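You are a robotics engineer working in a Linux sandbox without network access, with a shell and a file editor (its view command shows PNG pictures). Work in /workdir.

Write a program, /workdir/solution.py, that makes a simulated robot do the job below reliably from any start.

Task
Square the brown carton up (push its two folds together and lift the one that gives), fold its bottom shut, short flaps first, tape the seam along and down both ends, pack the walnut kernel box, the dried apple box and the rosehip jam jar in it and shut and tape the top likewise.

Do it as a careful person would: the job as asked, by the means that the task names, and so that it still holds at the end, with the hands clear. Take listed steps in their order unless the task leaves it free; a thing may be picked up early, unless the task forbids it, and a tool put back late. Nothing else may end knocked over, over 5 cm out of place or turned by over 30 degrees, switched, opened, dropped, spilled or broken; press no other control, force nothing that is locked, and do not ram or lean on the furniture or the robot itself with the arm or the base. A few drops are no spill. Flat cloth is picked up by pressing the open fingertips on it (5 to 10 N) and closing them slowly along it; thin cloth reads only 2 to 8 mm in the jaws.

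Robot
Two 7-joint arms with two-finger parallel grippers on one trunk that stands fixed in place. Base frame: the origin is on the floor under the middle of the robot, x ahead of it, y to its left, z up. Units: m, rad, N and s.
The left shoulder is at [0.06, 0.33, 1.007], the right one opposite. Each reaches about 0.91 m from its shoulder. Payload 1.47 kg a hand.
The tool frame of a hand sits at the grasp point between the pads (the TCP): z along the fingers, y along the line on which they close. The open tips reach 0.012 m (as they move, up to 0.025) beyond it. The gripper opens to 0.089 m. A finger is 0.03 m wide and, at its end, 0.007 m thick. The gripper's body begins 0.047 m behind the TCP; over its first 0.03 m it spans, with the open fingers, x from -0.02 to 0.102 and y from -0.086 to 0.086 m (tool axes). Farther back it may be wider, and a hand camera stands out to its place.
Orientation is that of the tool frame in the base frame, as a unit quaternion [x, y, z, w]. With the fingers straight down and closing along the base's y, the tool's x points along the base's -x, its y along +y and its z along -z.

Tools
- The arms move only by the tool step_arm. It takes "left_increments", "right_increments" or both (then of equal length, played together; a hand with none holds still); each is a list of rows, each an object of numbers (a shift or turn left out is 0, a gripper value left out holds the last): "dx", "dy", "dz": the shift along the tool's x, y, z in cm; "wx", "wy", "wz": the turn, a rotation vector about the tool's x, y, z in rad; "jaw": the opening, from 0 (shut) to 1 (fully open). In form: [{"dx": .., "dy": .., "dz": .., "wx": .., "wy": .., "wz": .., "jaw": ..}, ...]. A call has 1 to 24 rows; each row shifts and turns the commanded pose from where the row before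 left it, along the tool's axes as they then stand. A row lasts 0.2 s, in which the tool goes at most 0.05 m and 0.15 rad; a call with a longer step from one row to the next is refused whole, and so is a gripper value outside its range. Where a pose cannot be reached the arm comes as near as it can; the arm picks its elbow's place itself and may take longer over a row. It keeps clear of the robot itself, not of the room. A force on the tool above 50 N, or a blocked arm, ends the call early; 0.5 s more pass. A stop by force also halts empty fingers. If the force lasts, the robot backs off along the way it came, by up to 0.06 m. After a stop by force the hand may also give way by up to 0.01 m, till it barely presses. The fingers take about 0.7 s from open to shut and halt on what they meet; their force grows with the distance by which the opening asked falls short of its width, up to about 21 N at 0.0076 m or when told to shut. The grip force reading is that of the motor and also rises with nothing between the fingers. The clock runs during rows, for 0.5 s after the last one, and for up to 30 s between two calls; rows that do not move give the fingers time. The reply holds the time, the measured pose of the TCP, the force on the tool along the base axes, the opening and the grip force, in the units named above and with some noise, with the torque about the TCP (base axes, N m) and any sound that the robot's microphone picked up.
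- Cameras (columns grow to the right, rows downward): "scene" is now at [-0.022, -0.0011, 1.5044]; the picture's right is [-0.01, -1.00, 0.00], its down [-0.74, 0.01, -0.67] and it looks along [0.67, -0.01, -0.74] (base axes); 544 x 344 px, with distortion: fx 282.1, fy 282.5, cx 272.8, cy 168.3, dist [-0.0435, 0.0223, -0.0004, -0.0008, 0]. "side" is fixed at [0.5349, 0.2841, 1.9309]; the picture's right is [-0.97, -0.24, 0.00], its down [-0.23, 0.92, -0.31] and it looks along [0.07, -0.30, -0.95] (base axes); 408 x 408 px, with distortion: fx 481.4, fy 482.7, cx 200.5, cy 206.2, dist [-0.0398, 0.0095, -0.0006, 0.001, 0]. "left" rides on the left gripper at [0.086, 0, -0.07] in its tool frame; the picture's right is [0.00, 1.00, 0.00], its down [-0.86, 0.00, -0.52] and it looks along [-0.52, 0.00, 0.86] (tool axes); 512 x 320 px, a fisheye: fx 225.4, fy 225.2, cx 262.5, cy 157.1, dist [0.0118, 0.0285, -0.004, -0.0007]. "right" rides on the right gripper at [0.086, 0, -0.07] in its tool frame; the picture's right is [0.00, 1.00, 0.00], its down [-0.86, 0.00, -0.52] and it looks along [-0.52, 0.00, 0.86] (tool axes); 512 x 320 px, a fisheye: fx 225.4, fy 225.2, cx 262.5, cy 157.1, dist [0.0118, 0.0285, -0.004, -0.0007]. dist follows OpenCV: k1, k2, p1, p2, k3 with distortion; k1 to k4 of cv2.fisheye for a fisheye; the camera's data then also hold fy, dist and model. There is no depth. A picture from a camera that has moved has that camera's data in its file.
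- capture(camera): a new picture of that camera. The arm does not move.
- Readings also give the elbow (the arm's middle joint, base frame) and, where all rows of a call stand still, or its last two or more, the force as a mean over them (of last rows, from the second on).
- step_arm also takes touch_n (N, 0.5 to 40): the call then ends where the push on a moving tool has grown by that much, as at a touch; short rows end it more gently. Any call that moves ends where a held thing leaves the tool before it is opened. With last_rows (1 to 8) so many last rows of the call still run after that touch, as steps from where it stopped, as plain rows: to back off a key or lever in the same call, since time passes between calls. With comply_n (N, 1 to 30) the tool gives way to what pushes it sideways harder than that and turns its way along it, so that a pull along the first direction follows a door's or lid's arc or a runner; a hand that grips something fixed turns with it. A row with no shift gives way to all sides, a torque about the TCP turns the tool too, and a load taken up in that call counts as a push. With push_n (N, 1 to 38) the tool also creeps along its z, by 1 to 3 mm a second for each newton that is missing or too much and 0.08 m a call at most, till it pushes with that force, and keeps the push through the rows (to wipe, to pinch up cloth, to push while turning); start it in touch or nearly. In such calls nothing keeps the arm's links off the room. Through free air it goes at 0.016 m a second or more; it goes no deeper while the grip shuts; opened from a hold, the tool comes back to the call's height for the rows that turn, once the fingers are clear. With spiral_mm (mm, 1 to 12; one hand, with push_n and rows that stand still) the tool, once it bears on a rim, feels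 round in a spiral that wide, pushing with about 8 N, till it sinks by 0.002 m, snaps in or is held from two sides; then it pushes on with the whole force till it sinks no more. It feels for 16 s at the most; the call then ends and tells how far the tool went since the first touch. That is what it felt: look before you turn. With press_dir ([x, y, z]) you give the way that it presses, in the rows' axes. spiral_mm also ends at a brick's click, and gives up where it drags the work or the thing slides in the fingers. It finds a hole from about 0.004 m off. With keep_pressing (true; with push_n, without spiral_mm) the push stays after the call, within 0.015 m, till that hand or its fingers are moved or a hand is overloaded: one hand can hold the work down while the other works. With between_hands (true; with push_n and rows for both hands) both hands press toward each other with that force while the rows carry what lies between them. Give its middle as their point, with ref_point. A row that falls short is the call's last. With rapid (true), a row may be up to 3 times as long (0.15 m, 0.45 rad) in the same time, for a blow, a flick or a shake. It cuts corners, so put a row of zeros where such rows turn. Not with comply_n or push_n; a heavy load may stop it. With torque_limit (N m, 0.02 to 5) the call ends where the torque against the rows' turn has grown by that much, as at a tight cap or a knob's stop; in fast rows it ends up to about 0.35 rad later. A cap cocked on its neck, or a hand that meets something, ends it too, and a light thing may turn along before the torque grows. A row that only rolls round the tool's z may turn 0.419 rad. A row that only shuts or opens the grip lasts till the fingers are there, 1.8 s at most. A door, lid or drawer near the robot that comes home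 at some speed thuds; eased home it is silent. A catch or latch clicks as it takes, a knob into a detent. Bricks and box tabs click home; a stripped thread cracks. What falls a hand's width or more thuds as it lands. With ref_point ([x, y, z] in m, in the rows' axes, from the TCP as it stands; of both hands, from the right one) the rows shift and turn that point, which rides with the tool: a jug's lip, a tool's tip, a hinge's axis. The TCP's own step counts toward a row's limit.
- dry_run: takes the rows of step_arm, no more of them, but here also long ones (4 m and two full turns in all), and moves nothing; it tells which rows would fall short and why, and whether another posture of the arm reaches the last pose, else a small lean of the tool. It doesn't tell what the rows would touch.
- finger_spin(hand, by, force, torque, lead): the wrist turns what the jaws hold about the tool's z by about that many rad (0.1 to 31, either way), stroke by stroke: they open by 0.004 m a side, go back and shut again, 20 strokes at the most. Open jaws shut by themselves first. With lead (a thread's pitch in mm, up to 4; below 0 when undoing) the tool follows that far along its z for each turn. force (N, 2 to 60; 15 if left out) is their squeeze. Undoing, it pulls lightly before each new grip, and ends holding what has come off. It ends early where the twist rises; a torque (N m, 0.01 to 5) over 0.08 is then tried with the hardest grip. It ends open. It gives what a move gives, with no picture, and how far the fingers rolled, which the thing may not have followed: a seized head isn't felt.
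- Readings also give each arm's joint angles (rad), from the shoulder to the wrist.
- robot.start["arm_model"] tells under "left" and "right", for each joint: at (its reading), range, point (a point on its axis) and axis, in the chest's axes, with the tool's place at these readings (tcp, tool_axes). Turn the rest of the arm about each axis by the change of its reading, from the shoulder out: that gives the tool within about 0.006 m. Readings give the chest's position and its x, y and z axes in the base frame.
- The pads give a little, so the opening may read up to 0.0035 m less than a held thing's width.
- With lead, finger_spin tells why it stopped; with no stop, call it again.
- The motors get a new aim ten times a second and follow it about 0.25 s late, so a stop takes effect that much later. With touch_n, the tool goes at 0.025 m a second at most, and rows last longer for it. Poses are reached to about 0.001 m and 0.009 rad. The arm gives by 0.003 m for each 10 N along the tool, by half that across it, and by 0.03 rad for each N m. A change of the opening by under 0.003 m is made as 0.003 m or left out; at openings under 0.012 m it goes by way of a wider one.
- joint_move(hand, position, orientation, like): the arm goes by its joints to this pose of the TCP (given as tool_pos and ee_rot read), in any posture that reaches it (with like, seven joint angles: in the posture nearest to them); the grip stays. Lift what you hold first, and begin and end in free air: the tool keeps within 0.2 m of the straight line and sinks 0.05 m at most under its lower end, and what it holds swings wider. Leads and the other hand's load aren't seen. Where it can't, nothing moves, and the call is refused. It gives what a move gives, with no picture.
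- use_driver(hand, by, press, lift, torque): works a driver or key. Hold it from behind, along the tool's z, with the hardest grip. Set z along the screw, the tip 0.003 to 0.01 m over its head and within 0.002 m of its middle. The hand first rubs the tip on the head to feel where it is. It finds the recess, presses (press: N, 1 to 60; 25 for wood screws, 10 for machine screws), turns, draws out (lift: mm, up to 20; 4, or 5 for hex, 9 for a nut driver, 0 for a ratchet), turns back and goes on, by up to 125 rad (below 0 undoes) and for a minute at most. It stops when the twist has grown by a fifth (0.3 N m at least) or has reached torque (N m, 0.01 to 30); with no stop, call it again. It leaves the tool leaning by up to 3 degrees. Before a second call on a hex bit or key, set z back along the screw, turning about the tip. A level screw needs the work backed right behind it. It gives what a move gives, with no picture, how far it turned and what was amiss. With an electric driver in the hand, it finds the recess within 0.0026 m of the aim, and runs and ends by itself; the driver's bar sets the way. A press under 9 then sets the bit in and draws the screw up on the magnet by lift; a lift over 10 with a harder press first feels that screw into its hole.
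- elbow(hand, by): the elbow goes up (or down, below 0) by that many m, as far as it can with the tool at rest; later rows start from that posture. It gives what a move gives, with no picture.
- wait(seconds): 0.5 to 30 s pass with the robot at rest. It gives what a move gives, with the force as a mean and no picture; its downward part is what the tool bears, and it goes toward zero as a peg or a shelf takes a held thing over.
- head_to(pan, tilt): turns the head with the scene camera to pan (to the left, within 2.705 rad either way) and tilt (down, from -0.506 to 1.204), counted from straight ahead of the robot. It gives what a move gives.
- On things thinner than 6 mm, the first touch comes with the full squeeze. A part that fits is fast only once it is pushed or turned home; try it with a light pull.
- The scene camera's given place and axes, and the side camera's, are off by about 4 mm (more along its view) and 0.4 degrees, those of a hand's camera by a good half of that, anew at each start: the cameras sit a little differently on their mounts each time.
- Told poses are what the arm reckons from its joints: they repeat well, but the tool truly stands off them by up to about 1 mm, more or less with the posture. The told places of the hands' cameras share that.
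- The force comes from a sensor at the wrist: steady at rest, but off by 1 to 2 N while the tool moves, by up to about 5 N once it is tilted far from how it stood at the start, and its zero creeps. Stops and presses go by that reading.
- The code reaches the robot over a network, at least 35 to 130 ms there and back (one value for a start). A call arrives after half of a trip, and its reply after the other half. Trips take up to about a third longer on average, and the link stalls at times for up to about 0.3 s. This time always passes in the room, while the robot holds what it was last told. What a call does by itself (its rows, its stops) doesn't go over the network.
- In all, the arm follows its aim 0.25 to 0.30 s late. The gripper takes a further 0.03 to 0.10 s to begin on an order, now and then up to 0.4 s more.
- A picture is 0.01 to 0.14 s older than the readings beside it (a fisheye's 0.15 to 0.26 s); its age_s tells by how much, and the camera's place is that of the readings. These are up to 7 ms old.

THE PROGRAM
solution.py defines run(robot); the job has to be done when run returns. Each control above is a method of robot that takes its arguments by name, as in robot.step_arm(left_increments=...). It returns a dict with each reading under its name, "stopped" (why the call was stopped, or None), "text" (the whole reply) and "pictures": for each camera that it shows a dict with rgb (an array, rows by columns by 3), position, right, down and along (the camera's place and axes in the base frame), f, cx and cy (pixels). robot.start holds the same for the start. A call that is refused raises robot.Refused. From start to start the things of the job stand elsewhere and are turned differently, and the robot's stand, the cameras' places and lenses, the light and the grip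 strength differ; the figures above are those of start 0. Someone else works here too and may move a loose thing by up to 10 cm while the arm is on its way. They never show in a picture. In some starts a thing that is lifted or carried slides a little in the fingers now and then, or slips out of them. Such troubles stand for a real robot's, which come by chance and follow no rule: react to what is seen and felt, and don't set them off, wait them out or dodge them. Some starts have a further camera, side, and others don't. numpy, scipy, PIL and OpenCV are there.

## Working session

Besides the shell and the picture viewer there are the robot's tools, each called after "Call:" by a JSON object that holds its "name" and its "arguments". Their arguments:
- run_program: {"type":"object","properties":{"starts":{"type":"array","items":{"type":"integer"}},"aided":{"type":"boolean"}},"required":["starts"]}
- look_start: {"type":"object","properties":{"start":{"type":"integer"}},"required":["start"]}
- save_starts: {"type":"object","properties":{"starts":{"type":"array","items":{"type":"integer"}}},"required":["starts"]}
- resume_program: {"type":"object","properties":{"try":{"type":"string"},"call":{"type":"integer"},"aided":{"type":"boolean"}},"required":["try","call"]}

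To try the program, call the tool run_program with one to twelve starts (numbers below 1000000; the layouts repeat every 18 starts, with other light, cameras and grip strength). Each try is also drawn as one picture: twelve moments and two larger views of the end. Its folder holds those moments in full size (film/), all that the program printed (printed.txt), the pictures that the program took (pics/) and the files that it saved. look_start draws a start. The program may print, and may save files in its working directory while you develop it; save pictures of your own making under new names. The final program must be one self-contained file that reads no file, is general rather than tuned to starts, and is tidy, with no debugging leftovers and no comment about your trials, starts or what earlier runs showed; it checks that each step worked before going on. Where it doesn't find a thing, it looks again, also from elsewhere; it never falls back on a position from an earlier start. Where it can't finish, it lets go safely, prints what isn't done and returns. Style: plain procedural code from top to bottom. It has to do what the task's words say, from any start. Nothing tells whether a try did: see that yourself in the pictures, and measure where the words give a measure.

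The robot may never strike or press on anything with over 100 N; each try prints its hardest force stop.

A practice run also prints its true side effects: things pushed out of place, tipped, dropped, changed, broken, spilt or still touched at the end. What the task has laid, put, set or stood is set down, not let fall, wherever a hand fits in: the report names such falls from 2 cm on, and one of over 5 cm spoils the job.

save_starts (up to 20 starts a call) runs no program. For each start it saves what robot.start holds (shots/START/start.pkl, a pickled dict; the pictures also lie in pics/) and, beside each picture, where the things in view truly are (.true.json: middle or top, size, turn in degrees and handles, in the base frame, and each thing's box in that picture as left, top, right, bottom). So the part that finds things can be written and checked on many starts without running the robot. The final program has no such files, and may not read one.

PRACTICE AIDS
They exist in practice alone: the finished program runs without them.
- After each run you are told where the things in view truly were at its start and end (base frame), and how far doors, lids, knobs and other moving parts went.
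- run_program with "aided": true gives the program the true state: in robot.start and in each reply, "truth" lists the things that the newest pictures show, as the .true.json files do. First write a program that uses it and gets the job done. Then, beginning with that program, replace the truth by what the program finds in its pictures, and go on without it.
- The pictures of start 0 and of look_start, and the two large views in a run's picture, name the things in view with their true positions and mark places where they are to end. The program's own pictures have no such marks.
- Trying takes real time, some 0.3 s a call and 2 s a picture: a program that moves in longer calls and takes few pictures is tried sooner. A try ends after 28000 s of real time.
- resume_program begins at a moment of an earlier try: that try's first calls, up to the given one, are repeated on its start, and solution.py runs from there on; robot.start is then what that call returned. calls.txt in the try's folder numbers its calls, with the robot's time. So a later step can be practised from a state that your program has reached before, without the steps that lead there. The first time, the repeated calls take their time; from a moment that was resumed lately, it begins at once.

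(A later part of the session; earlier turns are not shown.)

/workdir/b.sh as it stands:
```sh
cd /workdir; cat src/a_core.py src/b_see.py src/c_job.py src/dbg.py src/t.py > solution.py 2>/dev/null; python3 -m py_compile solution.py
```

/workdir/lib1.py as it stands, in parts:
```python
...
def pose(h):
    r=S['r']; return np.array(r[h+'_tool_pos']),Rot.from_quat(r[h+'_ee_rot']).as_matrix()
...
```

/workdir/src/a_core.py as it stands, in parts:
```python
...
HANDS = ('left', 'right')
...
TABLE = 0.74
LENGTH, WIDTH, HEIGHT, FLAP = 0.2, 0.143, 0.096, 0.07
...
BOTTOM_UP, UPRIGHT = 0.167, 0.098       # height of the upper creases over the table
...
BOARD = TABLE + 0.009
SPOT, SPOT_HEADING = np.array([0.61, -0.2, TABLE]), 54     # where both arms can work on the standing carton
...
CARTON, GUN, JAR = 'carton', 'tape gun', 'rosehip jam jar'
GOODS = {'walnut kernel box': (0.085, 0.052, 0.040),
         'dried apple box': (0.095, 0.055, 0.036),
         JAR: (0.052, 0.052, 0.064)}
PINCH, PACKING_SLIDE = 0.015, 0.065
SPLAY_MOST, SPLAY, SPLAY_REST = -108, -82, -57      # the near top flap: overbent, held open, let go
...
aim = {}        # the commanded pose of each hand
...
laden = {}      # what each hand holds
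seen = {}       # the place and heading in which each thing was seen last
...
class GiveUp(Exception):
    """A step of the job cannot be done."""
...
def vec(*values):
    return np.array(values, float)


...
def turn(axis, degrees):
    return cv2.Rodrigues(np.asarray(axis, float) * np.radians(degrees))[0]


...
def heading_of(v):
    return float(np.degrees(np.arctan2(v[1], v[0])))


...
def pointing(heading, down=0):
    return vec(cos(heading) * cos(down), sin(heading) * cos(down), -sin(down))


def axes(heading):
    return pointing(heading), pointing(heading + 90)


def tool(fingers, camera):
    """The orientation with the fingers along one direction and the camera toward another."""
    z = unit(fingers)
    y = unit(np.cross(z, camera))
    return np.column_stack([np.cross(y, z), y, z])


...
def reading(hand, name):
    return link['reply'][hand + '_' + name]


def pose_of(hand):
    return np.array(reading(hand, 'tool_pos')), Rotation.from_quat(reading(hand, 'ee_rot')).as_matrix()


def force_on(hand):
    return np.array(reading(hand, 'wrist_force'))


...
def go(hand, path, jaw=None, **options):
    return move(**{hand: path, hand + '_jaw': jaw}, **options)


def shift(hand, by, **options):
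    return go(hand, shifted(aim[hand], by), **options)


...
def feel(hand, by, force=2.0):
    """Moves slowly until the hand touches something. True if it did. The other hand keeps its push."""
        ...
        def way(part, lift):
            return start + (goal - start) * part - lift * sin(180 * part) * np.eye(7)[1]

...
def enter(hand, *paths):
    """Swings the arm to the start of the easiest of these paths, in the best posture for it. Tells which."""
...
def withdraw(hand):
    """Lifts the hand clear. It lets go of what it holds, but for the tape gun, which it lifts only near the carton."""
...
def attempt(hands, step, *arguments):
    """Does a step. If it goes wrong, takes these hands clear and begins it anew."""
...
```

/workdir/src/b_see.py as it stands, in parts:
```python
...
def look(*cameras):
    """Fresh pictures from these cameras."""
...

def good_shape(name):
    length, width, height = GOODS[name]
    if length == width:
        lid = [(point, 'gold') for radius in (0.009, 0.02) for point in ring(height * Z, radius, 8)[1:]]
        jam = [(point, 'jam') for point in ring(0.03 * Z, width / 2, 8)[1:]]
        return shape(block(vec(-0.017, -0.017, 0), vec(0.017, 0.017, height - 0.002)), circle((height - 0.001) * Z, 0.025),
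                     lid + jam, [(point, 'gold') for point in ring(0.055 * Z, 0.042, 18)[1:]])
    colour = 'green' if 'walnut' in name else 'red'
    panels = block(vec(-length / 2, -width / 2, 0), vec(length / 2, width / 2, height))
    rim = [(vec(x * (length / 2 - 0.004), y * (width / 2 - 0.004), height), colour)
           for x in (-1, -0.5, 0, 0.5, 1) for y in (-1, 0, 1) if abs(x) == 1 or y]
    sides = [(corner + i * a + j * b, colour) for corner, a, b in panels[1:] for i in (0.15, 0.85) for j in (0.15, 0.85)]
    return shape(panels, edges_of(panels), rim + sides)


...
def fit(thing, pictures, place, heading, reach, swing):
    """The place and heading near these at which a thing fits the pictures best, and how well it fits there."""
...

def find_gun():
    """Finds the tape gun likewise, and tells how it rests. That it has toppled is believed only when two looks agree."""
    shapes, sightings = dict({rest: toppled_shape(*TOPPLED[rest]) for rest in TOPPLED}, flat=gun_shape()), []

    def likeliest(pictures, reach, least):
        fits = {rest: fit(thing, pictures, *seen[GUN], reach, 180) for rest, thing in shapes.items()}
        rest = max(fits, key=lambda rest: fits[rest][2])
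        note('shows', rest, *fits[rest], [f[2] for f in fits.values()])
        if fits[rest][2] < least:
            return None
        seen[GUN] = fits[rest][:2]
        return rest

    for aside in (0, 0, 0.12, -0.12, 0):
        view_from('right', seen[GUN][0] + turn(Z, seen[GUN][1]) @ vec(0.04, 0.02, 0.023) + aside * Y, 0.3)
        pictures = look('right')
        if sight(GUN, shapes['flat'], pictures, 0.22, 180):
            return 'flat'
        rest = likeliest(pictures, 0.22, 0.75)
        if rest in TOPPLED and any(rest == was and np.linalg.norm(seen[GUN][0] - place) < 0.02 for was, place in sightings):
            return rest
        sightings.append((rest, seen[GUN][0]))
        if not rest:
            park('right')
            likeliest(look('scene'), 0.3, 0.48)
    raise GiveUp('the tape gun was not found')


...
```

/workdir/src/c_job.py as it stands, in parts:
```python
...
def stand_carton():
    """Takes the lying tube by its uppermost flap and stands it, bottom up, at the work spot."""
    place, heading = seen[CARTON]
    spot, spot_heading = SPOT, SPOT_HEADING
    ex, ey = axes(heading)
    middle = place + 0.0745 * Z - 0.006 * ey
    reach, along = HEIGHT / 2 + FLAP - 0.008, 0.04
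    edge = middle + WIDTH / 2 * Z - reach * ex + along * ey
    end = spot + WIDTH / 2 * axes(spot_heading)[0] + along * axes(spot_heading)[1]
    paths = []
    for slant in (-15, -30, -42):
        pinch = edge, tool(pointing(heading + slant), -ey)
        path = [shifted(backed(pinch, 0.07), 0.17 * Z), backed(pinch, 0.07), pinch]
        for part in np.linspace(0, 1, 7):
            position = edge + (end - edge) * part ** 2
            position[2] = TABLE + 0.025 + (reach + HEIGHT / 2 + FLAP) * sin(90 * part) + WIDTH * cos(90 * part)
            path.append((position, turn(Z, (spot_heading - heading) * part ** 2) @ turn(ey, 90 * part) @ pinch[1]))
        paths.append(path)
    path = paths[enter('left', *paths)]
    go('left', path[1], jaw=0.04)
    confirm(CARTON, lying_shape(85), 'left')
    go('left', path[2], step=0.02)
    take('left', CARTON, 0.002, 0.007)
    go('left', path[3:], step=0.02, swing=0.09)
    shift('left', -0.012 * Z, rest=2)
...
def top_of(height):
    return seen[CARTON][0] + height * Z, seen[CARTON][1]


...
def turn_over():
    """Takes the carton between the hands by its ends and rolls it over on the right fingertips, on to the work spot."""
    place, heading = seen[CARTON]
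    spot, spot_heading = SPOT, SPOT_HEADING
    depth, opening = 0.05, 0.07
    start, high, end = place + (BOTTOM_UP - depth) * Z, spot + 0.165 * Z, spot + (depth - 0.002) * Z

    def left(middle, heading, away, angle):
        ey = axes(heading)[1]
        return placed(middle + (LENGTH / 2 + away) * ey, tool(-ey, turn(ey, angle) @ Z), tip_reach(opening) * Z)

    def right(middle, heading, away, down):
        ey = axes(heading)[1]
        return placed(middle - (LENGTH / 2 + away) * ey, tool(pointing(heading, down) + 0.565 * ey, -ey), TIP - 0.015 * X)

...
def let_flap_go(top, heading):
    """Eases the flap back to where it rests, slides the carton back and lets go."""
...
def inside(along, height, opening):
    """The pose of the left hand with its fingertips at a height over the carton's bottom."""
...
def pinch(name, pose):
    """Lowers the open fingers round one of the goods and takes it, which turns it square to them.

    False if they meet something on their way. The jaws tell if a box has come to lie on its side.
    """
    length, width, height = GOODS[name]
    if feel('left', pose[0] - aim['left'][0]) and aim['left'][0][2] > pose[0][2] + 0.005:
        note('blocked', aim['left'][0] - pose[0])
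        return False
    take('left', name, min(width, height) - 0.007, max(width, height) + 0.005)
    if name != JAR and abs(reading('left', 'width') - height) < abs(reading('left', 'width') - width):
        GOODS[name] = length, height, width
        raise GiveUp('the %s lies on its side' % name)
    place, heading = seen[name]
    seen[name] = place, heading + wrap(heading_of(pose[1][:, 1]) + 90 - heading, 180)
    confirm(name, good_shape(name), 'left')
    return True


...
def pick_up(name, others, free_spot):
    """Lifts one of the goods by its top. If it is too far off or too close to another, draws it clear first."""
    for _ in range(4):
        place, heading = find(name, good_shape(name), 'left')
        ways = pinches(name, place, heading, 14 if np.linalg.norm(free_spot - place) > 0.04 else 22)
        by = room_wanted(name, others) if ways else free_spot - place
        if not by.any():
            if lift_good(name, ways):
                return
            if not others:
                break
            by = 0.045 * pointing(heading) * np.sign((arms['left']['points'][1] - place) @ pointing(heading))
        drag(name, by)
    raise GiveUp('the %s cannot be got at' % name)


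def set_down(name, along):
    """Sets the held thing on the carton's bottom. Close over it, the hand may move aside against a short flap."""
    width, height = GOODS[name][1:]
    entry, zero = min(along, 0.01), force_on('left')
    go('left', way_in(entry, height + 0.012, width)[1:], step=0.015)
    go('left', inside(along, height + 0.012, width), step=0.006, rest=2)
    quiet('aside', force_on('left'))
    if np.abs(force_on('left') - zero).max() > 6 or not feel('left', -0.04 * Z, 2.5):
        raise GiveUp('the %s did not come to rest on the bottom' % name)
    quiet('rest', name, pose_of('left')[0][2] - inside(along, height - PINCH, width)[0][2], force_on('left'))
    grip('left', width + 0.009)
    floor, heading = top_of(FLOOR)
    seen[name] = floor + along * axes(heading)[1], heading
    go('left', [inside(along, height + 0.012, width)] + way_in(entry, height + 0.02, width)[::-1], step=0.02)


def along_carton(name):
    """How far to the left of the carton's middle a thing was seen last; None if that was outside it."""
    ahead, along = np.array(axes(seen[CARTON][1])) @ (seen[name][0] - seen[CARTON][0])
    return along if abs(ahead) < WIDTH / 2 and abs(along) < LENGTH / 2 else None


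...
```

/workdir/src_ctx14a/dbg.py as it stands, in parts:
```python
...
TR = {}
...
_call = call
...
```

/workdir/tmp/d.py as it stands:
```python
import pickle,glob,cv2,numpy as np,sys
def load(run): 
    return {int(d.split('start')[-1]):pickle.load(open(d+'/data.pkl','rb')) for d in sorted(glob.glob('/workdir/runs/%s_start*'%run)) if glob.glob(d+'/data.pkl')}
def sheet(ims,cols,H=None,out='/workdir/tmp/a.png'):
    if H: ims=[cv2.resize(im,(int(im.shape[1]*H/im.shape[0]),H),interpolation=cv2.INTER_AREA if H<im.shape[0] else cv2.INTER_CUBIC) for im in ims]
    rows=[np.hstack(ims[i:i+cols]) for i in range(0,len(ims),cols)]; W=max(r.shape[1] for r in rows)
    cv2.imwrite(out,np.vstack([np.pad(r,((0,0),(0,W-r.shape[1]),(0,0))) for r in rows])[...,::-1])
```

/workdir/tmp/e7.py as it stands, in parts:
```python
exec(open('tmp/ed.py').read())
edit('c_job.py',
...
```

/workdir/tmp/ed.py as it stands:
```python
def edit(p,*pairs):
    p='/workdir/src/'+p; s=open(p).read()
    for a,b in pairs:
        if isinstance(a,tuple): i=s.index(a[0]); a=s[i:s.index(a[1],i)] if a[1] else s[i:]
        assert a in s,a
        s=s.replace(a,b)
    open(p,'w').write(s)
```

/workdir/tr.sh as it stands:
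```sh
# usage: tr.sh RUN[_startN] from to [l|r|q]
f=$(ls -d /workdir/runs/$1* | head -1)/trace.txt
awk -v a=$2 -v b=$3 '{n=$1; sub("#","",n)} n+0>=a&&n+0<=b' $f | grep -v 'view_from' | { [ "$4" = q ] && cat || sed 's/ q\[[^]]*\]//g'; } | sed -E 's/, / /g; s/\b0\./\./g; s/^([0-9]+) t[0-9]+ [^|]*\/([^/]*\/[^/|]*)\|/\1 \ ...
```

```bash
cd /workdir; cp -r src src_ctx15a; cat > tmp/e1.py <<'EOF'
exec(open('tmp/ed.py').read())
edit('b_see.py',
('''def good_shape(name):
    length, width, height = GOODS[name]
''', '''def good_shape(name, size=None):
    length, width, height = size or GOODS[name]
'''),
('''def find_gun():''', '''def find_good(name):
    """Finds one of the goods likewise. If a box has come to lie on its side, its measures are changed to match."""
    length, width, height = GOODS[name]
    place, heading = find(name, good_shape(name), 'left')
    if name != JAR:
        pictures, rolled = look('left'), (length, height, width)
        fits = [fit(good_shape(name, size), pictures, place, heading, 0.03, 20) for size in (GOODS[name], rolled)]
        quiet('sizes', name, *fits)
        if fits[1][2] > 1.15 * fits[0][2]:
            GOODS[name], seen[name] = rolled, fits[1][:2]
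    return seen[name]


def find_gun():'''))
edit('c_job.py',
('''        place, heading = find(name, good_shape(name), 'left')
        ways = pinches''', '''        place, heading = find_good(name)
        ways = pinches'''),
('''    False if they meet something on their way. The jaws tell if a box has come to lie on its side.
    """
    length, width, height = GOODS[name]
    if feel('left', pose[0] - aim['left'][0]) and aim['left'][0][2] > pose[0][2] + 0.005:
''', '''    False if they meet something on their way; beside the carton, the hand may push a flap aside.
    The jaws tell if a box has come to lie on its side.
    """
    length, width, height = GOODS[name]
    beside_carton = along_carton(name) is None and np.linalg.norm(seen[name][0] - seen[CARTON][0]) < 0.2
    if feel('left', pose[0] - aim['left'][0], 7 if beside_carton else 2) and aim['left'][0][2] > pose[0][2] + 0.005:
'''),
('''    place, heading = seen[CARTON]
    spot, spot_heading = SPOT, SPOT_HEADING
    ex, ey = axes(heading)
    middle = place + 0.0745''', '''    place, heading = seen[CARTON]
    ex, ey = axes(heading)
    middle = place + 0.0745'''),
('''    end = spot + WIDTH / 2 * axes(spot_heading)[0] + along * axes(spot_heading)[1]
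''', '''    end = SPOT + WIDTH / 2 * axes(SPOT_HEADING)[0] + along * axes(SPOT_HEADING)[1]
'''),
('turn(Z, (spot_heading - heading) * part ** 2)', 'turn(Z, (SPOT_HEADING - heading) * part ** 2)'),
('''    spot, spot_heading = SPOT, SPOT_HEADING
    depth, opening = 0.05, 0.07
    start, high, end = place + (BOTTOM_UP - depth) * Z, spot + 0.165 * Z, spot + (depth - 0.002) * Z
''', '''    depth, opening = 0.05, 0.07
    start, high, end = place + (BOTTOM_UP - depth) * Z, SPOT + 0.165 * Z, SPOT + (depth - 0.002) * Z
'''))
s = open('src/c_job.py').read().replace('spot_heading', 'SPOT_HEADING'); open('src/c_job.py', 'w').write(s)
EOF
python3 tmp/e1.py; grep -n "spot\b" src/c_job.py | sed -n 1,30p
cat > src/t.py <<'EOF'
_find = find
def find(name, thing, hand):
    try: return _find(name, thing, hand)
    finally:
        g = TR.get(name)
        if g: note('is', name, g['centre'], g['yaw'], g.get('tilt'))
quiet = note
_note = note
def note(*a, file=None):
    if file or a[0] not in ('see',): _note(*a, file=file)
def quiet(*a):
    if a[0] in ('sizes', 'pinch', 'rest', 'pushed'): note(*a)
    else: _note(*a, file=open('trace.txt', 'a'))

@guarded
def run(robot):
    seen[CARTON] = vec(0.563, -0.16, TABLE), SPOT_HEADING
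    seen.update({'walnut kernel box': (vec(0.756, 0.144, BOARD), -5), 'dried apple box': (vec(0.66, -0.04, BOARD - 0.0045), 0), JAR: (vec(0.764, 0.236, BOARD), 0)})
    laden['right'] = CARTON
    withdraw('left')
    attempt(['left'], pack, 'dried apple box', 0.028, [JAR], seen['walnut kernel box'][0])
    attempt(['left'], pack, JAR, 0, [], seen['walnut kernel box'][0])
    let_flap_go(*top_of(UPRIGHT))
    attempt(HANDS, shut_flaps, UPRIGHT, SPLAY_REST)
EOF
sh b.sh
```

```text
43:    left_spot, right_spot = vec(-0.008, 0.006, 0.025), vec(-0.008, -0.006, 0.025)
44:    left = placed(fold - 0.015 * ex + 0.005 * ey, tool(-Z - 0.16 * ey + 0.27 * ex, ex), left_spot)
46:                   tool(-Z - 0.09 * ey + 0.18 * ex, ex), right_spot)
76:    go('left', placed(aim['left'][0] + aim['left'][1] @ left_spot + 0.004 * Z, leant, left_spot))
83:    seen[CARTON] = vec(end[0] + slide[0] + correction[0], (position + rotation @ left_spot)[1] - LENGTH / 2, TABLE), 0
128:    """Takes the lying tube by its uppermost flap and stands it, bottom up, at the work spot."""
230:    """Draws the carton back to the work spot by the near long flap, and folds both long flaps over the short ones.
289:    """The way on which the tape gun is slid to its spot, turned toward the robot and tipped up until it nearly hangs.
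309:    """Slides the tape gun to its spot and turns it away from the robot. If it is upside down, rolls it on to its edge.
315:    spot, goal = (GUN_SPOT, 0) if rest == 'flat' else (RIGHTING_SPOT, -60)
323:                + [(spot + swing @ offset, swing @ rotation) for swing in swings]
341:    seen[GUN] = spot + TOE[2] * Z - GUN_MIDDLE * pointing(heading) - 0.08 * rolls * axes(heading)[1], heading
578:    """Takes the carton between the hands by its ends and rolls it over on the right fingertips, on to the work spot."""
724:def slanted_way(name, by, height, spot):
725:    """Begins the way on which the left hand brings a spot of its fingers to one of the goods and draws that along.
732:        pose = placed(place + height * Z, tool(pointing(outward, 90 - lean), Z), spot)
796:def pick_up(name, others, free_spot):
800:        ways = pinches(name, place, heading, 14 if np.linalg.norm(free_spot - place) > 0.04 else 22)
801:        by = room_wanted(name, others) if ways else free_spot - place
864:def pack(name, along, others, free_spot):
869:        pick_up(name, others, free_spot)
888:    free_spot, others = seen['walnut kernel box'][0], list(GOODS)
892:        attempt(['left'], pack, name, along, others, free_spot)
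```

Call:
{"name": "resume_program", "arguments": {"try": "112_start93", "call": 358, "aided": true}}

```text
start 93: the program ran to its end; ended at 876 s after 137 calls; force stops 0; side effects: parcel back top is still touched; parcel front top is still touched; picture: runs/113_start93/film.png
truly, at the start (base frame, m): brown carton middle [0.642, -0.224, 0.742], turned -78.0 degrees; walnut kernel box middle [0.756, 0.144, 0.769], turned -5.0 degrees; brown carton inside top [0.601, -0.232, 0.813], turned -78.0 degrees; dried apple box middle [0.747, 0.049, 0.767], turned 0.0 degrees; rosehip jam jar middle [0.764, 0.236, 0.781], turned 5.0 degrees; brown carton left bottom flap middle [0.558, -0.21, 0.748], turned to 0.0 degrees (shut 90.0, open 0.0); brown carton front bottom flap middle [0.56, -0.241, 0.742], turned to 0.0 degrees (shut 90.0, open 0.0); brown carton back bottom flap middle [0.588, -0.378, 0.751], turned to 0.0 degrees (shut 90.0, open 0.0); brown carton left wall middle [0.636, -0.194, 0.748], turned to 2.0 degrees (shut 90.0, open 0.0); brown carton back wall middle [0.67, -0.361, 0.751], turned to 178.0 degrees (shut 90.0, open 0.0)
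truly, at the end (base frame, m): brown carton middle [0.647, -0.14, 0.79], turned -37.0 degrees; walnut kernel box middle [0.66, -0.25, 0.769], turned -125.0 degrees; brown carton inside top [0.603, -0.198, 0.749], turned -37.0 degrees; dried apple box middle [0.543, -0.164, 0.767], turned 54.0 degrees; rosehip jam jar middle [0.607, -0.213, 0.778], turned 111.0 degrees; brown carton left top flap middle [0.554, -0.157, 0.835], turned to 90.0 degrees (shut 90.0, open 0.0); brown carton left wall middle [0.524, -0.137, 0.791], turned to 87.7 degrees (shut 90.0, open 0.0); brown carton front top flap middle [0.626, -0.168, 0.839], turned to 90.3 degrees (shut 90.0, open 0.0); brown carton back top flap middle [0.586, -0.229, 0.84], turned to 90.3 degrees (shut 90.0, open 0.0); brown carton left bottom flap middle [0.553, -0.159, 0.747], turned to 89.6 degrees (shut 90.0, open 0.0); brown carton back wall middle [0.564, -0.258, 0.793], turned to 92.3 degrees (shut 90.0, open 0.0); brown carton front bottom flap middle [0.624, -0.169, 0.742], turned to 88.9 degrees (shut 90.0, open 0.0); brown carton back bottom flap middle [0.585, -0.23, 0.743], turned to 88.8 degrees (shut 90.0, open 0.0); brown carton right top flap middle [0.658, -0.239, 0.836], turned to 90.0 degrees (shut 90.0, open 0.0); brown carton right bottom flap middle [0.657, -0.241, 0.747], turned to 89.6 degrees (shut 90.0, open 0.0); brown carton right wall middle [0.686, -0.261, 0.791], turned to 87.7 degrees (shut 90.0, open 0.0)
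truly, parts that move: brown carton left bottom flap turns from 90 (shut) to 0 (open) degrees: 0 at the start, 0 to 89.9 on the way, 89.6 at the end; brown carton front bottom flap turns from 90 (shut) to 0 (open) degrees: 0 at the start, 0 to 90.2 on the way, 88.9 at the end; brown carton back bottom flap turns from 90 (shut) to 0 (open) degrees: 0 at the start, 0 to 90.2 on the way, 88.8 at the end; brown carton left wall turns from 90 (shut) to 0 (open) degrees: 2 at the start, 2 to 87.7 on the way, 87.7 at the end; brown carton back wall turns from 90 (shut) to 0 (open) degrees: 178 at the start, 92.3 to 178 on the way, 92.3 at the end; brown carton left top flap turns from 90 (shut) to 0 (open) degrees: 0 at the start, -5.2 to 118.4 on the way, 90 at the end; brown carton right top flap turns from 90 (shut) to 0 (open) degrees: -0 at the start, -0 to 109.4 on the way, 90 at the end; brown carton back top flap turns from 90 (shut) to 0 (open) degrees: 1 at the start, -107.9 to 90.3 on the way, 90.3 at the end
#4 is dried apple box [0.628 0.0100 0.967] -56.0 10
#6 sizes dried apple box [[0.649 0.0495 0.745] 35.8 1.144] [[0.654 0.0335 0.745] 37.0 1.135]
#6 pinch dried apple box 0 0 0
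#12 !! attempt:474/pack:1816/pick_up:1750/lift_good:1733 step_arm heard: thud F [-1.000 0.0000 -0.0000] [-0.0000 -0.0000 1.000]
Trying again, because the dried apple box is no longer where it was.
#22 is dried apple box [0.608 0.116 0.758] -142.0 0
#24 sizes dried apple box [[0.609 0.115 0.745] 38.9 1.6] [[0.600 0.116 0.745] 36.9 0.880]
#24 pinch dried apple box 0 0 0
#46 rest dried apple box 0.0248 [0.300 -0.500 -1.5]
#54 pushed dried apple box [-0.800 0.200 -0.500] [-0.0042 0.0340]
#63 is rosehip jam jar [0.764 0.236 0.781] 5.0 0
#63 pinch rosehip jam jar 7 6 0
#87 rest rosehip jam jar 0.0024 [-1.000 0.500 -2.2]
#137 DONE
```

```bash
cd /workdir; grep -h " rest " runs/*/trace.txt | awk '{print $(NF-3)}' | sort -n | awk '{a[NR]=$1} END {print NR; for(i=1;i<=NR;i+=int(NR/12)) printf "%s ", a[i]; print ""; for(i=NR-10;i<=NR;i++) printf "%s ", a[i]}'; echo; sh tr.sh 113_start93 40 50 l; cat tmp/p.py | head -30
```

```text
97
-0.0027 -0.0016 -0.0009 0.0000 0.0003 0.0010 0.0015 0.0023 0.0047 0.0081 0.0090 0.0111 0.0254 
0.0106 0.0109 0.0111 0.0113 0.0133 0.0136 0.0141 0.0147 0.0152 0.0247 0.0254 
40 t698 attempt:474/pack:1817 | [.574 .031 1.006] F[-.9 .3 -1.0] w0.0540 
41 t700 attempt:474/pack:1817 | [.564 -.021 1.01] F[-.8 .8 -1.1] w0.0540 
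42 t701 attempt:474/pack:1817 | [.546 -.075 1.007] F[-1.0 .5 -1.2] w0.0540 
43 t703 attempt:474/pack:1817 | [.52 -.134 .999] F[-1.0 .6 -1.0] w0.0540 
44 pack:1818/set_down:1763 | [.552 -.157 .816] F[-1.3 .9 -1.3] w0.0540 
45 pack:1818/set_down:1764 | [.538 -.147 .817] F[.4 -.6 -1.5] w0.0540 
#45 aside [.400 -.600 -1.5]
46 pack:1818/set_down:1766 | [.538 -.147 .815] F[.3 -.5 -1.5] w0.0540 
47 pack:1818/set_down:1769 | [.538 -.147 .814] F[.6 -.8 -1.2] w0.0635 
48 pack:1818/set_down:1772 | [.518 -.131 .998] F[-1.0 .6 -1.0] w0.0640 
49 pack:1820/look_inside:1786 | [.525 -.137 1.003] F[-1.2 .6 -.5] w0.0727 
50 look:1918/look:560 | [.525 -.137 1.003] F[-1.0 .5 -.5] w0.0727 
import sys; sys.path.insert(0,'/workdir/tmp')
from d import *
# usage: p.py RUN START fromN toN H cols [tag]
D=load(sys.argv[1])[int(sys.argv[2])]; a,b,H,cols=map(int,sys.argv[3:7]); tag=sys.argv[7] if len(sys.argv)>7 else ''
ims=[]
for x in D:
    if a<=x['n']<=b and tag in x['tag']:
        for c,p in x['pics'].items():
            im=p['rgb'].copy(); cv2.putText(im,'%d %s %s'%(x['n'],c,x['tag'][-34:]),(3,16),0,0.55,(255,255,0),1); ims.append(im)
sheet(ims,cols,H)
```

```bash
cd /workdir; grep -H " rest " runs/*/trace.txt | awk '$(NF-3)>0.013' ; python3 tmp/p.py 113 93 22 62 300 3; sh tr.sh 113_start93 28 40 l
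```

```text
runs/079_start58/trace.txt:#302 rest dried apple box 0.0247 [0.800 -1.000 -0.500]
runs/086_start61/trace.txt:#266 rest walnut kernel box 0.0136 [-0.300 -0.300 -0.300]
runs/086_start63/trace.txt:#304 rest dried apple box 0.0254 [0.400 -0.200 -0.800]
runs/093_start73/trace.txt:#296 rest dried apple box 0.0152 [0.200 -0.100 0.200]
runs/096_start80/trace.txt:#372 rest dried apple box 0.0141 [-0.100 -0.900 -0.800]
runs/097_start79/trace.txt:#58 rest walnut kernel box 0.0147 [0.500 0.0000 -1.200]
runs/097_start79/trace.txt:#139 rest dried apple box 0.0133 [0.600 0.0000 -0.600]
28 pick_up:1750/lift_good:1732 | [.58 .137 .994] F[-1.1 .6 -.6] w0.0752 
29 pick_up:1750/lift_good:1732 | [.584 .124 .998] F[-1.0 .6 -.6] w0.0752 
30 pick_up:1750/lift_good:1733 | [.608 .114 .846] F[-.9 .7 -.8] w0.0752 
31 look:1918/look:560 | [.609 .114 .846] F[-.7 .4 -.5] w0.0752 
#32 see pack/pick_up/lift_good/confirm dried apple box (.609 .117 38) q1.16 moved 3 err 1 0 .3 
33 pick_up:1750/lift_good:1737 | [.609 .116 .846] F[-1.0 .4 -.5] w0.0752 
34 lift_good:1738/pinch:1716 | [.609 .117 .785] F[-.9 .4 -.6] w0.0752 
35 pinch:1719/take:343 | [.609 .117 .785] F[-.8 .6 -.6] w0.0540 
36 look:1918/look:560 | [.609 .117 .785] F[-.9 .6 -.7] w0.0540 
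38 pick_up:1750/lift_good:1739 | [.584 .127 .997] F[-.5 .4 -1.3] w0.0540 
39 t697 attempt:474/pack:1817 | [.581 .079 .997] F[-1.0 .4 -1.2] w0.0540 
40 t698 attempt:474/pack:1817 | [.574 .031 1.006] F[-.9 .3 -1.0] w0.0540 
```

View /workdir/tmp/a.png

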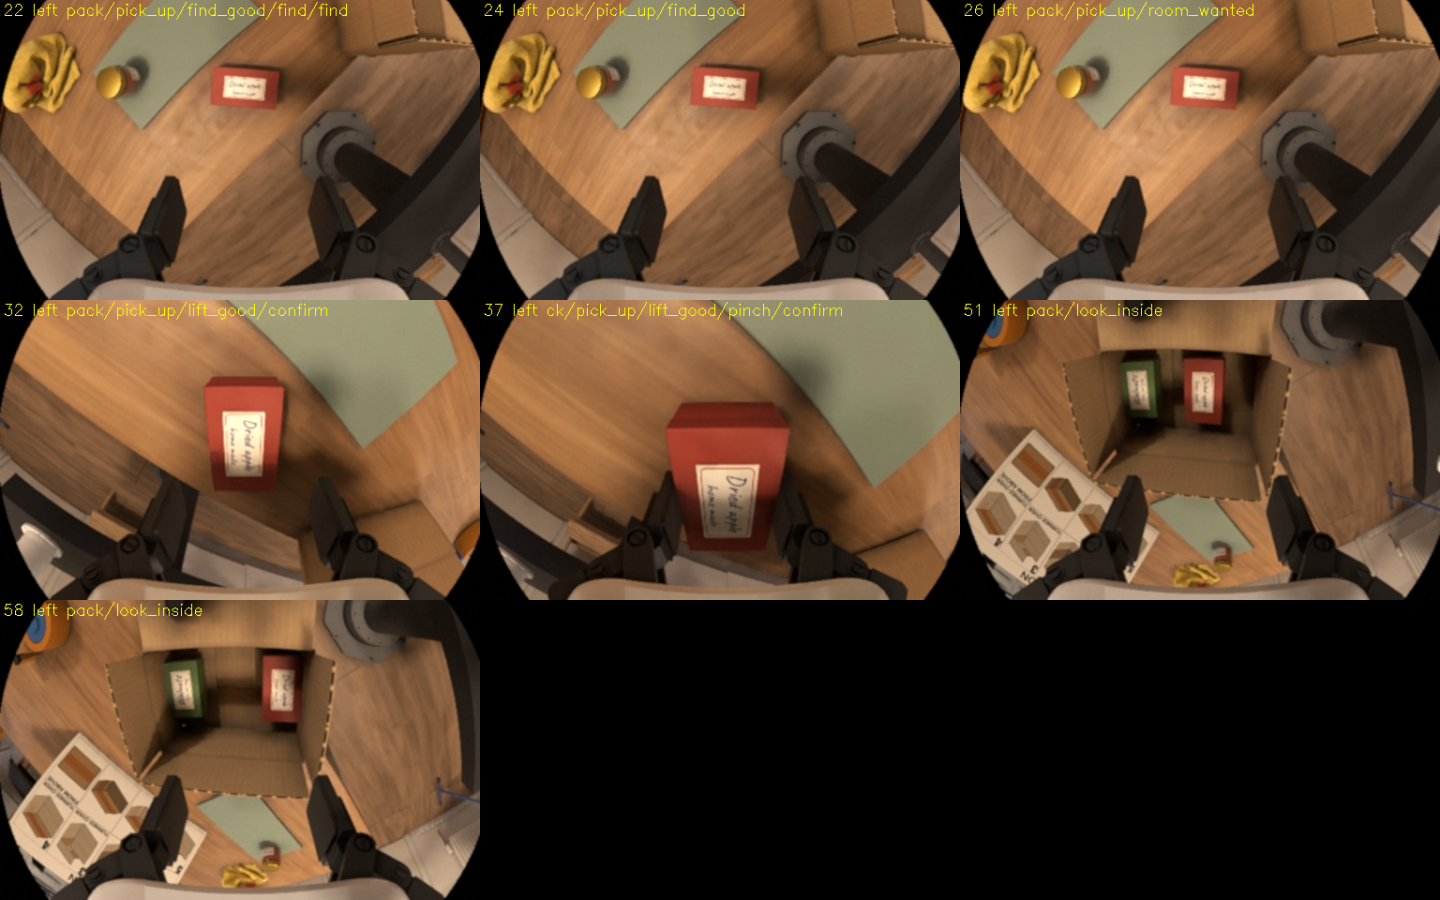

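```bash
cd /workdir; cat > tmp/e2.py <<'EOF'
exec(open('tmp/ed.py').read())
edit('c_job.py',
('''    if np.abs(force_on('left') - zero).max() > 6 or not feel('left', -0.04 * Z, 2.5):
        raise GiveUp('the %s did not come to rest on the bottom' % name)
    quiet('rest', name, pose_of('left')[0][2] - inside(along, height - PINCH, width)[0][2], force_on('left'))
''', '''    if np.abs(force_on('left') - zero).max() > 6:
        raise GiveUp('the %s met something on its way in' % name)
    level = inside(along, height - PINCH, width)[0][2]
    for _ in range(4):
        if feel('left', (level - 0.013 - aim['left'][0][2]) * Z, 2.5) and aim['left'][0][2] < level + 0.017:
            break
        note('high', aim['left'][0][2] - level, force_on('left'))
    else:
        raise GiveUp('the %s did not come to rest on the bottom' % name)
    quiet('rest', name, pose_of('left')[0][2] - level, force_on('left'))
'''))
EOF
python3 tmp/e2.py
python3 - <<'EOF'
s=open('/workdir/src/t.py').read()
s=s.replace("    withdraw('left')\n","""    p, r = aim['left']; note('hand', p, heading_of(r[:, 0]), reading('left', 'width'))
    r = tool(-Z, pointing(-22) * np.sign(r[:, 0] @ pointing(-22)))
    r = turn(pointing(-22), -72 * -1) @ r
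    note('fingers', r[:, 2])
    if r[:, 2] @ pointing(68) > 0: r = turn(pointing(-22), -144) @ r
    p = vec(0.672, -0.03, 0.835)
    enter('left', [(p + 0.16 * Z, r), (p, r)])
    go('left', (p, r), step=0.02)
    _call('step_arm', left_increments=[{'jaw': 0.85}] + [{'dz': -1.0}] * 5)
    aim['left'] = pose_of('left')
    withdraw('left')
""")
open('/workdir/src/t.py','w').write(s)
EOF
sh b.sh
```

```text
(no output)
```

Call:
{"name": "resume_program", "arguments": {"try": "112_start93", "call": 358, "aided": true}}

```text
start 93: the program ran to its end; ended at 651 s after 5 calls; force stops 0; side effects: parcel back top is still touched; picture: runs/114_start93/film.png
truly, at the start (base frame, m): brown carton middle [0.642, -0.224, 0.742], turned -78.0 degrees; walnut kernel box middle [0.756, 0.144, 0.769], turned -5.0 degrees; brown carton inside top [0.601, -0.232, 0.813], turned -78.0 degrees; dried apple box middle [0.747, 0.049, 0.767], turned 0.0 degrees; rosehip jam jar middle [0.764, 0.236, 0.781], turned 5.0 degrees; brown carton left bottom flap middle [0.558, -0.21, 0.748], turned to 0.0 degrees (shut 90.0, open 0.0); brown carton front bottom flap middle [0.56, -0.241, 0.742], turned to 0.0 degrees (shut 90.0, open 0.0); brown carton back bottom flap middle [0.588, -0.378, 0.751], turned to 0.0 degrees (shut 90.0, open 0.0); brown carton left wall middle [0.636, -0.194, 0.748], turned to 2.0 degrees (shut 90.0, open 0.0); brown carton back wall middle [0.67, -0.361, 0.751], turned to 178.0 degrees (shut 90.0, open 0.0)
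truly, at the end (base frame, m): brown carton middle [0.609, -0.104, 0.793], turned -40.0 degrees; walnut kernel box middle [0.619, -0.213, 0.769], turned -127.0 degrees; brown carton inside top [0.564, -0.159, 0.749], turned -40.0 degrees; dried apple box middle [0.653, -0.067, 0.758], turned -28.0 degrees; rosehip jam jar middle [0.764, 0.236, 0.781], turned 5.0 degrees; brown carton back top flap middle [0.499, -0.247, 0.843], turned to -81.4 degrees (shut 90.0, open 0.0); brown carton back wall middle [0.522, -0.219, 0.79], turned to 92.5 degrees (shut 90.0, open 0.0); brown carton front top flap middle [0.608, -0.106, 0.877], turned to 0.5 degrees (shut 90.0, open 0.0); brown carton right top flap middle [0.643, -0.228, 0.871], turned to -0.0 degrees (shut 90.0, open 0.0); brown carton back bottom flap middle [0.546, -0.19, 0.742], turned to 88.7 degrees (shut 90.0, open 0.0); brown carton right wall middle [0.644, -0.226, 0.792], turned to 87.5 degrees (shut 90.0, open 0.0); brown carton right bottom flap middle [0.616, -0.204, 0.747], turned to 89.6 degrees (shut 90.0, open 0.0); produce board middle [0.756, 0.141, 0.744], turned -5.0 degrees; brown carton left top flap middle [0.486, -0.098, 0.871], turned to 0.0 degrees (shut 90.0, open 0.0); brown carton left bottom flap middle [0.516, -0.117, 0.747], turned to 89.6 degrees (shut 90.0, open 0.0); brown carton front bottom flap middle [0.587, -0.131, 0.744], turned to 89.5 degrees (shut 90.0, open 0.0)
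truly, parts that move: brown carton left bottom flap turns from 90 (shut) to 0 (open) degrees: 0 at the start, 0 to 89.6 on the way, 89.6 at the end; brown carton front bottom flap turns from 90 (shut) to 0 (open) degrees: 0 at the start, 0 to 89.5 on the way, 89.5 at the end; brown carton back bottom flap turns from 90 (shut) to 0 (open) degrees: 0 at the start, 0 to 88.7 on the way, 88.7 at the end; brown carton left wall turns from 90 (shut) to 0 (open) degrees: 2 at the start, 2 to 87.5 on the way, 87.5 at the end; brown carton back wall turns from 90 (shut) to 0 (open) degrees: 178 at the start, 92.5 to 178 on the way, 92.5 at the end; brown carton back top flap turns from 90 (shut) to 0 (open) degrees: -81.5 at the start, -81.5 to -81.4 on the way, -81.4 at the end; brown carton right top flap turns from 90 (shut) to 0 (open) degrees: -0 at the start, -0 to -0 on the way, -0 at the end; brown carton right wall turns from 90 (shut) to 0 (open) degrees: 87.5 at the start, 87.5 to 87.5 on the way, 87.5 at the end
#0 hand [0.719 0.0620 1.000] 0.589 0.0553
#0 fingers [0.356 0.882 -0.309]
#4 !! withdraw:466 step_arm left hand out of reach, approached as far as the arm can: row 2 (row 2: the arm is stretched; short by 0.017 m and 0.0 rad) F [-1.000 -3.0 1.000] [-0.0000 -0.0000 2.0]
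#4 GIVEUP the left hand cannot reach its place
```

```bash
cd /workdir; sh tr.sh 114_start93 0 6 l; python3 - <<'EOF'
s=open('/workdir/src/t.py').read()
a=s.index("    p, r = aim['left']; note('hand'"); b=s.index("    attempt(['left'], pack, 'dried")
open('/workdir/src/t_drop.py','w').write(s)
s=s[:a]+"    shift('left', 0.12 * Z - 0.05 * X + 0.05 * Y)\n"+s[b:]
open('/workdir/src/t.py','w').write(s)
EOF
sh b.sh; tail -3 runs/114_start93/calls.txt | cut -c1-150
```

```text
1 t644  | [.68 -.018 1.004] F[-1.4 -.9 -.6] w0.0553 
2 t646  | [.672 -.03 .996] F[-.9 -3.5 -.1] w0.0553 
3 t648  | [.672 -.03 .835] F[-.9 -3.2 .1] w0.0553 
4 t651 withdraw:466 | [.686 .012 .849] F[-.8 -3.3 .8] w0.0752 
361 648.2 s step_arm
362 650.1 s step_arm
363 651.1 s step_arm
```

Call:
{"name": "resume_program", "arguments": {"try": "114_start93", "call": 363, "aided": true}}

```text
start 93: the program ran to its end; ended at 829 s after 133 calls; force stops 2, the hardest at 56 N; side effects: parcel back top is still touched; parcel front top is still touched; picture: runs/115_start93/film.png
truly, at the start (base frame, m): brown carton middle [0.642, -0.224, 0.742], turned -78.0 degrees; walnut kernel box middle [0.756, 0.144, 0.769], turned -5.0 degrees; brown carton inside top [0.601, -0.232, 0.813], turned -78.0 degrees; dried apple box middle [0.747, 0.049, 0.767], turned 0.0 degrees; rosehip jam jar middle [0.764, 0.236, 0.781], turned 5.0 degrees; brown carton left bottom flap middle [0.558, -0.21, 0.748], turned to 0.0 degrees (shut 90.0, open 0.0); brown carton front bottom flap middle [0.56, -0.241, 0.742], turned to 0.0 degrees (shut 90.0, open 0.0); brown carton back bottom flap middle [0.588, -0.378, 0.751], turned to 0.0 degrees (shut 90.0, open 0.0); brown carton left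 wall middle [0.636, -0.194, 0.748], turned to 2.0 degrees (shut 90.0, open 0.0); brown carton back wall middle [0.67, -0.361, 0.751], turned to 178.0 degrees (shut 90.0, open 0.0)
truly, at the end (base frame, m): brown carton middle [0.61, -0.109, 0.791], turned -38.0 degrees; walnut kernel box middle [0.614, -0.228, 0.77], turned -126.0 degrees; brown carton inside top [0.566, -0.166, 0.75], turned -38.0 degrees; dried apple box middle [0.636, -0.055, 0.758], turned -29.0 degrees; rosehip jam jar middle [0.764, 0.236, 0.781], turned 5.0 degrees; brown carton back top flap middle [0.505, -0.253, 0.846], turned to -83.2 degrees (shut 90.0, open 0.0); brown carton front top flap middle [0.633, -0.081, 0.832], turned to -100.6 degrees (shut 90.0, open 0.0); brown carton back wall middle [0.526, -0.226, 0.793], turned to 92.5 degrees (shut 90.0, open 0.0); brown carton right top flap middle [0.649, -0.229, 0.872], turned to -0.0 degrees (shut 90.0, open 0.0); brown carton back bottom flap middle [0.548, -0.198, 0.743], turned to 88.2 degrees (shut 90.0, open 0.0); brown carton right wall middle [0.648, -0.23, 0.792], turned to 87.5 degrees (shut 90.0, open 0.0); brown carton right bottom flap middle [0.619, -0.21, 0.748], turned to 89.6 degrees (shut 90.0, open 0.0); brown carton front bottom flap middle [0.588, -0.138, 0.743], turned to 89.0 degrees (shut 90.0, open 0.0); brown carton left top flap middle [0.489, -0.104, 0.872], turned to 0.0 degrees (shut 90.0, open 0.0); brown carton left bottom flap middle [0.517, -0.126, 0.748], turned to 89.6 degrees (shut 90.0, open 0.0); brown carton left wall middle [0.488, -0.104, 0.792], turned to 87.5 degrees (shut 90.0, open 0.0)
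truly, parts that move: brown carton left bottom flap turns from 90 (shut) to 0 (open) degrees: 0 at the start, 0 to 89.6 on the way, 89.6 at the end; brown carton front bottom flap turns from 90 (shut) to 0 (open) degrees: 0 at the start, 0 to 89.5 on the way, 89 at the end; brown carton back bottom flap turns from 90 (shut) to 0 (open) degrees: 0 at the start, 0 to 88.7 on the way, 88.2 at the end; brown carton left wall turns from 90 (shut) to 0 (open) degrees: 2 at the start, 2 to 87.5 on the way, 87.5 at the end; brown carton back wall turns from 90 (shut) to 0 (open) degrees: 178 at the start, 92.5 to 178 on the way, 92.5 at the end; brown carton back top flap turns from 90 (shut) to 0 (open) degrees: -81.5 at the start, -84.4 to -69.5 on the way, -83.2 at the end; brown carton right top flap turns from 90 (shut) to 0 (open) degrees: -0 at the start, -0 to -0 on the way, -0 at the end; brown carton right wall turns from 90 (shut) to 0 (open) degrees: 87.5 at the start, 87.5 to 87.5 on the way, 87.5 at the end
! attempt:474/pack:1823/pick_up:1750/lift_good:1732 joint_move stops so far: 2, the hardest at 56 N F [-1.000 1.000 -0.0000] [-0.0000 0.0000 -0.0000]
#116 !! attempt:474/pack:1823/pick_up:1750/lift_good:1733 step_arm stops so far: 2, the hardest at 56 N F [-1.000 0.0000 1.000] [0.0000 0.0000 -0.0000]
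#117 !! 3/pick_up:1750/lift_good:1734/confirm:887/look:1925/look:560 step_arm stops so far: 2, the hardest at 56 N F [-1.000 0.0000 0.0000] [0.0000 -0.0000 -0.0000]
Trying again, because the dried apple box is no longer where it was.
#119 !! attempt:481/withdraw:466 step_arm stops so far: 2, the hardest at 56 N F [-1.000 0.0000 -1.000] [-0.0000 0.0000 -0.0000]
#120 !! attempt:481/withdraw:467 step_arm stops so far: 2, the hardest at 56 N F [-1.000 0.0000 -0.0000] [-0.0000 0.0000 -0.0000]
#121 !! /pick_up:1746/find_good:846/find:1965/find:835/view_from:493 joint_move stops so far: 2, the hardest at 56 N F [-1.000 1.000 -0.0000] [-0.0000 0.0000 -0.0000]
#122 !! /pick_up:1746/find_good:846/find:1965/find:835/view_from:493 joint_move stops so far: 2, the hardest at 56 N F [-1.000 0.0000 -0.0000] [-0.0000 -0.0000 -0.0000]
#123 !! _up:1746/find_good:846/find:1965/find:836/look:1925/look:560 step_arm stops so far: 2, the hardest at 56 N F [-2.0 0.0000 -0.0000] [-0.0000 0.0000 -0.0000]
#124 is dried apple box [0.636 -0.0550 0.758] -29.0 0
#125 !! :474/pack:1823/pick_up:1746/find_good:848/look:1925/look:560 step_arm stops so far: 2, the hardest at 56 N F [-1.000 0.0000 -0.0000] [-0.0000 -0.0000 -0.0000]
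#126 sizes dried apple box [[0.662 -0.0173 0.745] -37.0 0.647] [[0.653 -0.0238 0.745] -37.0 0.649]
#126 pinch dried apple box 0 0 0
#127 !! 4/pack:1823/pick_up:1748/room_wanted:1659/look:1925/look:560 step_arm stops so far: 2, the hardest at 56 N F [-2.0 0.0000 -0.0000] [-0.0000 -0.0000 -0.0000]
#129 !! attempt:474/pack:1823/pick_up:1750/lift_good:1732 joint_move stops so far: 2, the hardest at 56 N F [-1.000 0.0000 -0.0000] [-0.0000 -0.0000 -0.0000]
#130 !! attempt:474/pack:1823/pick_up:1750/lift_good:1732 joint_move stops so far: 2, the hardest at 56 N F [-1.000 0.0000 -0.0000] [-0.0000 0.0000 -1.000]
#131 !! attempt:474/pack:1823/pick_up:1750/lift_good:1733 step_arm stops so far: 2, the hardest at 56 N F [-1.000 0.0000 1.000] [1.000 -0.0000 -1.000]
#132 !! 3/pick_up:1750/lift_good:1734/confirm:887/look:1925/look:560 step_arm stops so far: 2, the hardest at 56 N F [-1.000 0.0000 0.0000] [0.0000 -1.000 -0.0000]
#133 GIVEUP the dried apple box is no longer where it was
```

```bash
cd /workdir; grep -v "stops so far" runs/115_start93/printed.txt | cut -c1-220 | head -30; grep "stops so far" runs/115_start93/printed.txt | head -2 | cut -c1-300; python3 tmp/p.py 115 93 1 42 300 4
```

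```text
#5 is dried apple box [0.653 -0.0670 0.758] -28.0 0
#7 sizes dried apple box [[0.652 -0.0685 0.745] -28.3 1.4] [[0.662 -0.0645 0.745] -28.3 0.920]
#7 pinch dried apple box 7 6 0
#16 blocked [0.0058 0.0040 0.0385]
Trying again, because the arms were stopped: stopped in row 4 (left hand): the force on the tool passed its limit at 56 N (the readings are from after the stop); the commanded pose is now the measured one.
#28 is dried apple box [0.653 -0.0670 0.758] -28.0 0
#30 sizes dried apple box [[0.653 -0.0685 0.745] -28.3 1.6] [[0.662 -0.0660 0.745] -27.6 0.870]
#30 pinch dried apple box 7 6 0
#40 blocked [0.0056 0.0042 0.0389]
Trying again, because the arms were stopped: stopped in row 4 (left hand): the force on the tool passed its limit at 56 N (the readings are from after the stop); the commanded pose is now the measured one.
#52 is dried apple box [0.653 -0.0660 0.758] -29.0 0
#54 sizes dried apple box [[0.653 -0.0675 0.745] -29.5 1.6] [[0.662 -0.0650 0.745] -27.5 0.853]
#54 pinch dried apple box 7 6 0
#63 blocked [0.0057 0.0017 0.0262]
#73 dragged dried apple box [-0.0392 0.0222 0.0000] [3.8 1.100 4.9]
#79 is dried apple box [0.636 -0.0550 0.758] -29.0 0
#81 sizes dried apple box [[0.660 -0.0148 0.745] -34.5 0.622] [[0.651 -0.0203 0.745] -35.9 0.597]
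#81 pinch dried apple box 0 0 0
Trying again, because the dried apple box is no longer where it was.
#94 is dried apple box [0.636 -0.0550 0.758] -29.0 0
#96 sizes dried apple box [[0.662 -0.0178 0.745] -37.0 0.656] [[0.653 -0.0243 0.745] -37.1 0.660]
#96 pinch dried apple box 0 0 0
Trying again, because the dried apple box is no longer where it was.
#109 is dried apple box [0.636 -0.0550 0.758] -29.0 0
#111 sizes dried apple box [[0.662 -0.0173 0.745] -37.0 0.653] [[0.653 -0.0238 0.745] -37.0 0.649]
#111 pinch dried apple box 0 0 0
Trying again, because the dried apple box is no longer where it was.
#124 is dried apple box [0.636 -0.0550 0.758] -29.0 0
#126 sizes dried apple box [[0.662 -0.0173 0.745] -37.0 0.647] [[0.653 -0.0238 0.745] -37.0 0.649]
#126 pinch dried apple box 0 0 0
#23 !! attempt:474/pack:1823/pick_up:1755/drag:1699 step_arm stops so far: 1, the hardest at 56 N stopped in row 4 (left hand): the force on the tool passed its limit at 56 N (the readings are from after the stop); the commanded pose is now the measured one F [-1.000 -1.000 -0.0000] [0.0000 -0.0000 
#24 !! attempt:481/withdraw:466 step_arm stops so far: 1, the hardest at 56 N F [-1.000 1.000 0.0000] [-0.0000 -0.0000 -0.0000]
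```

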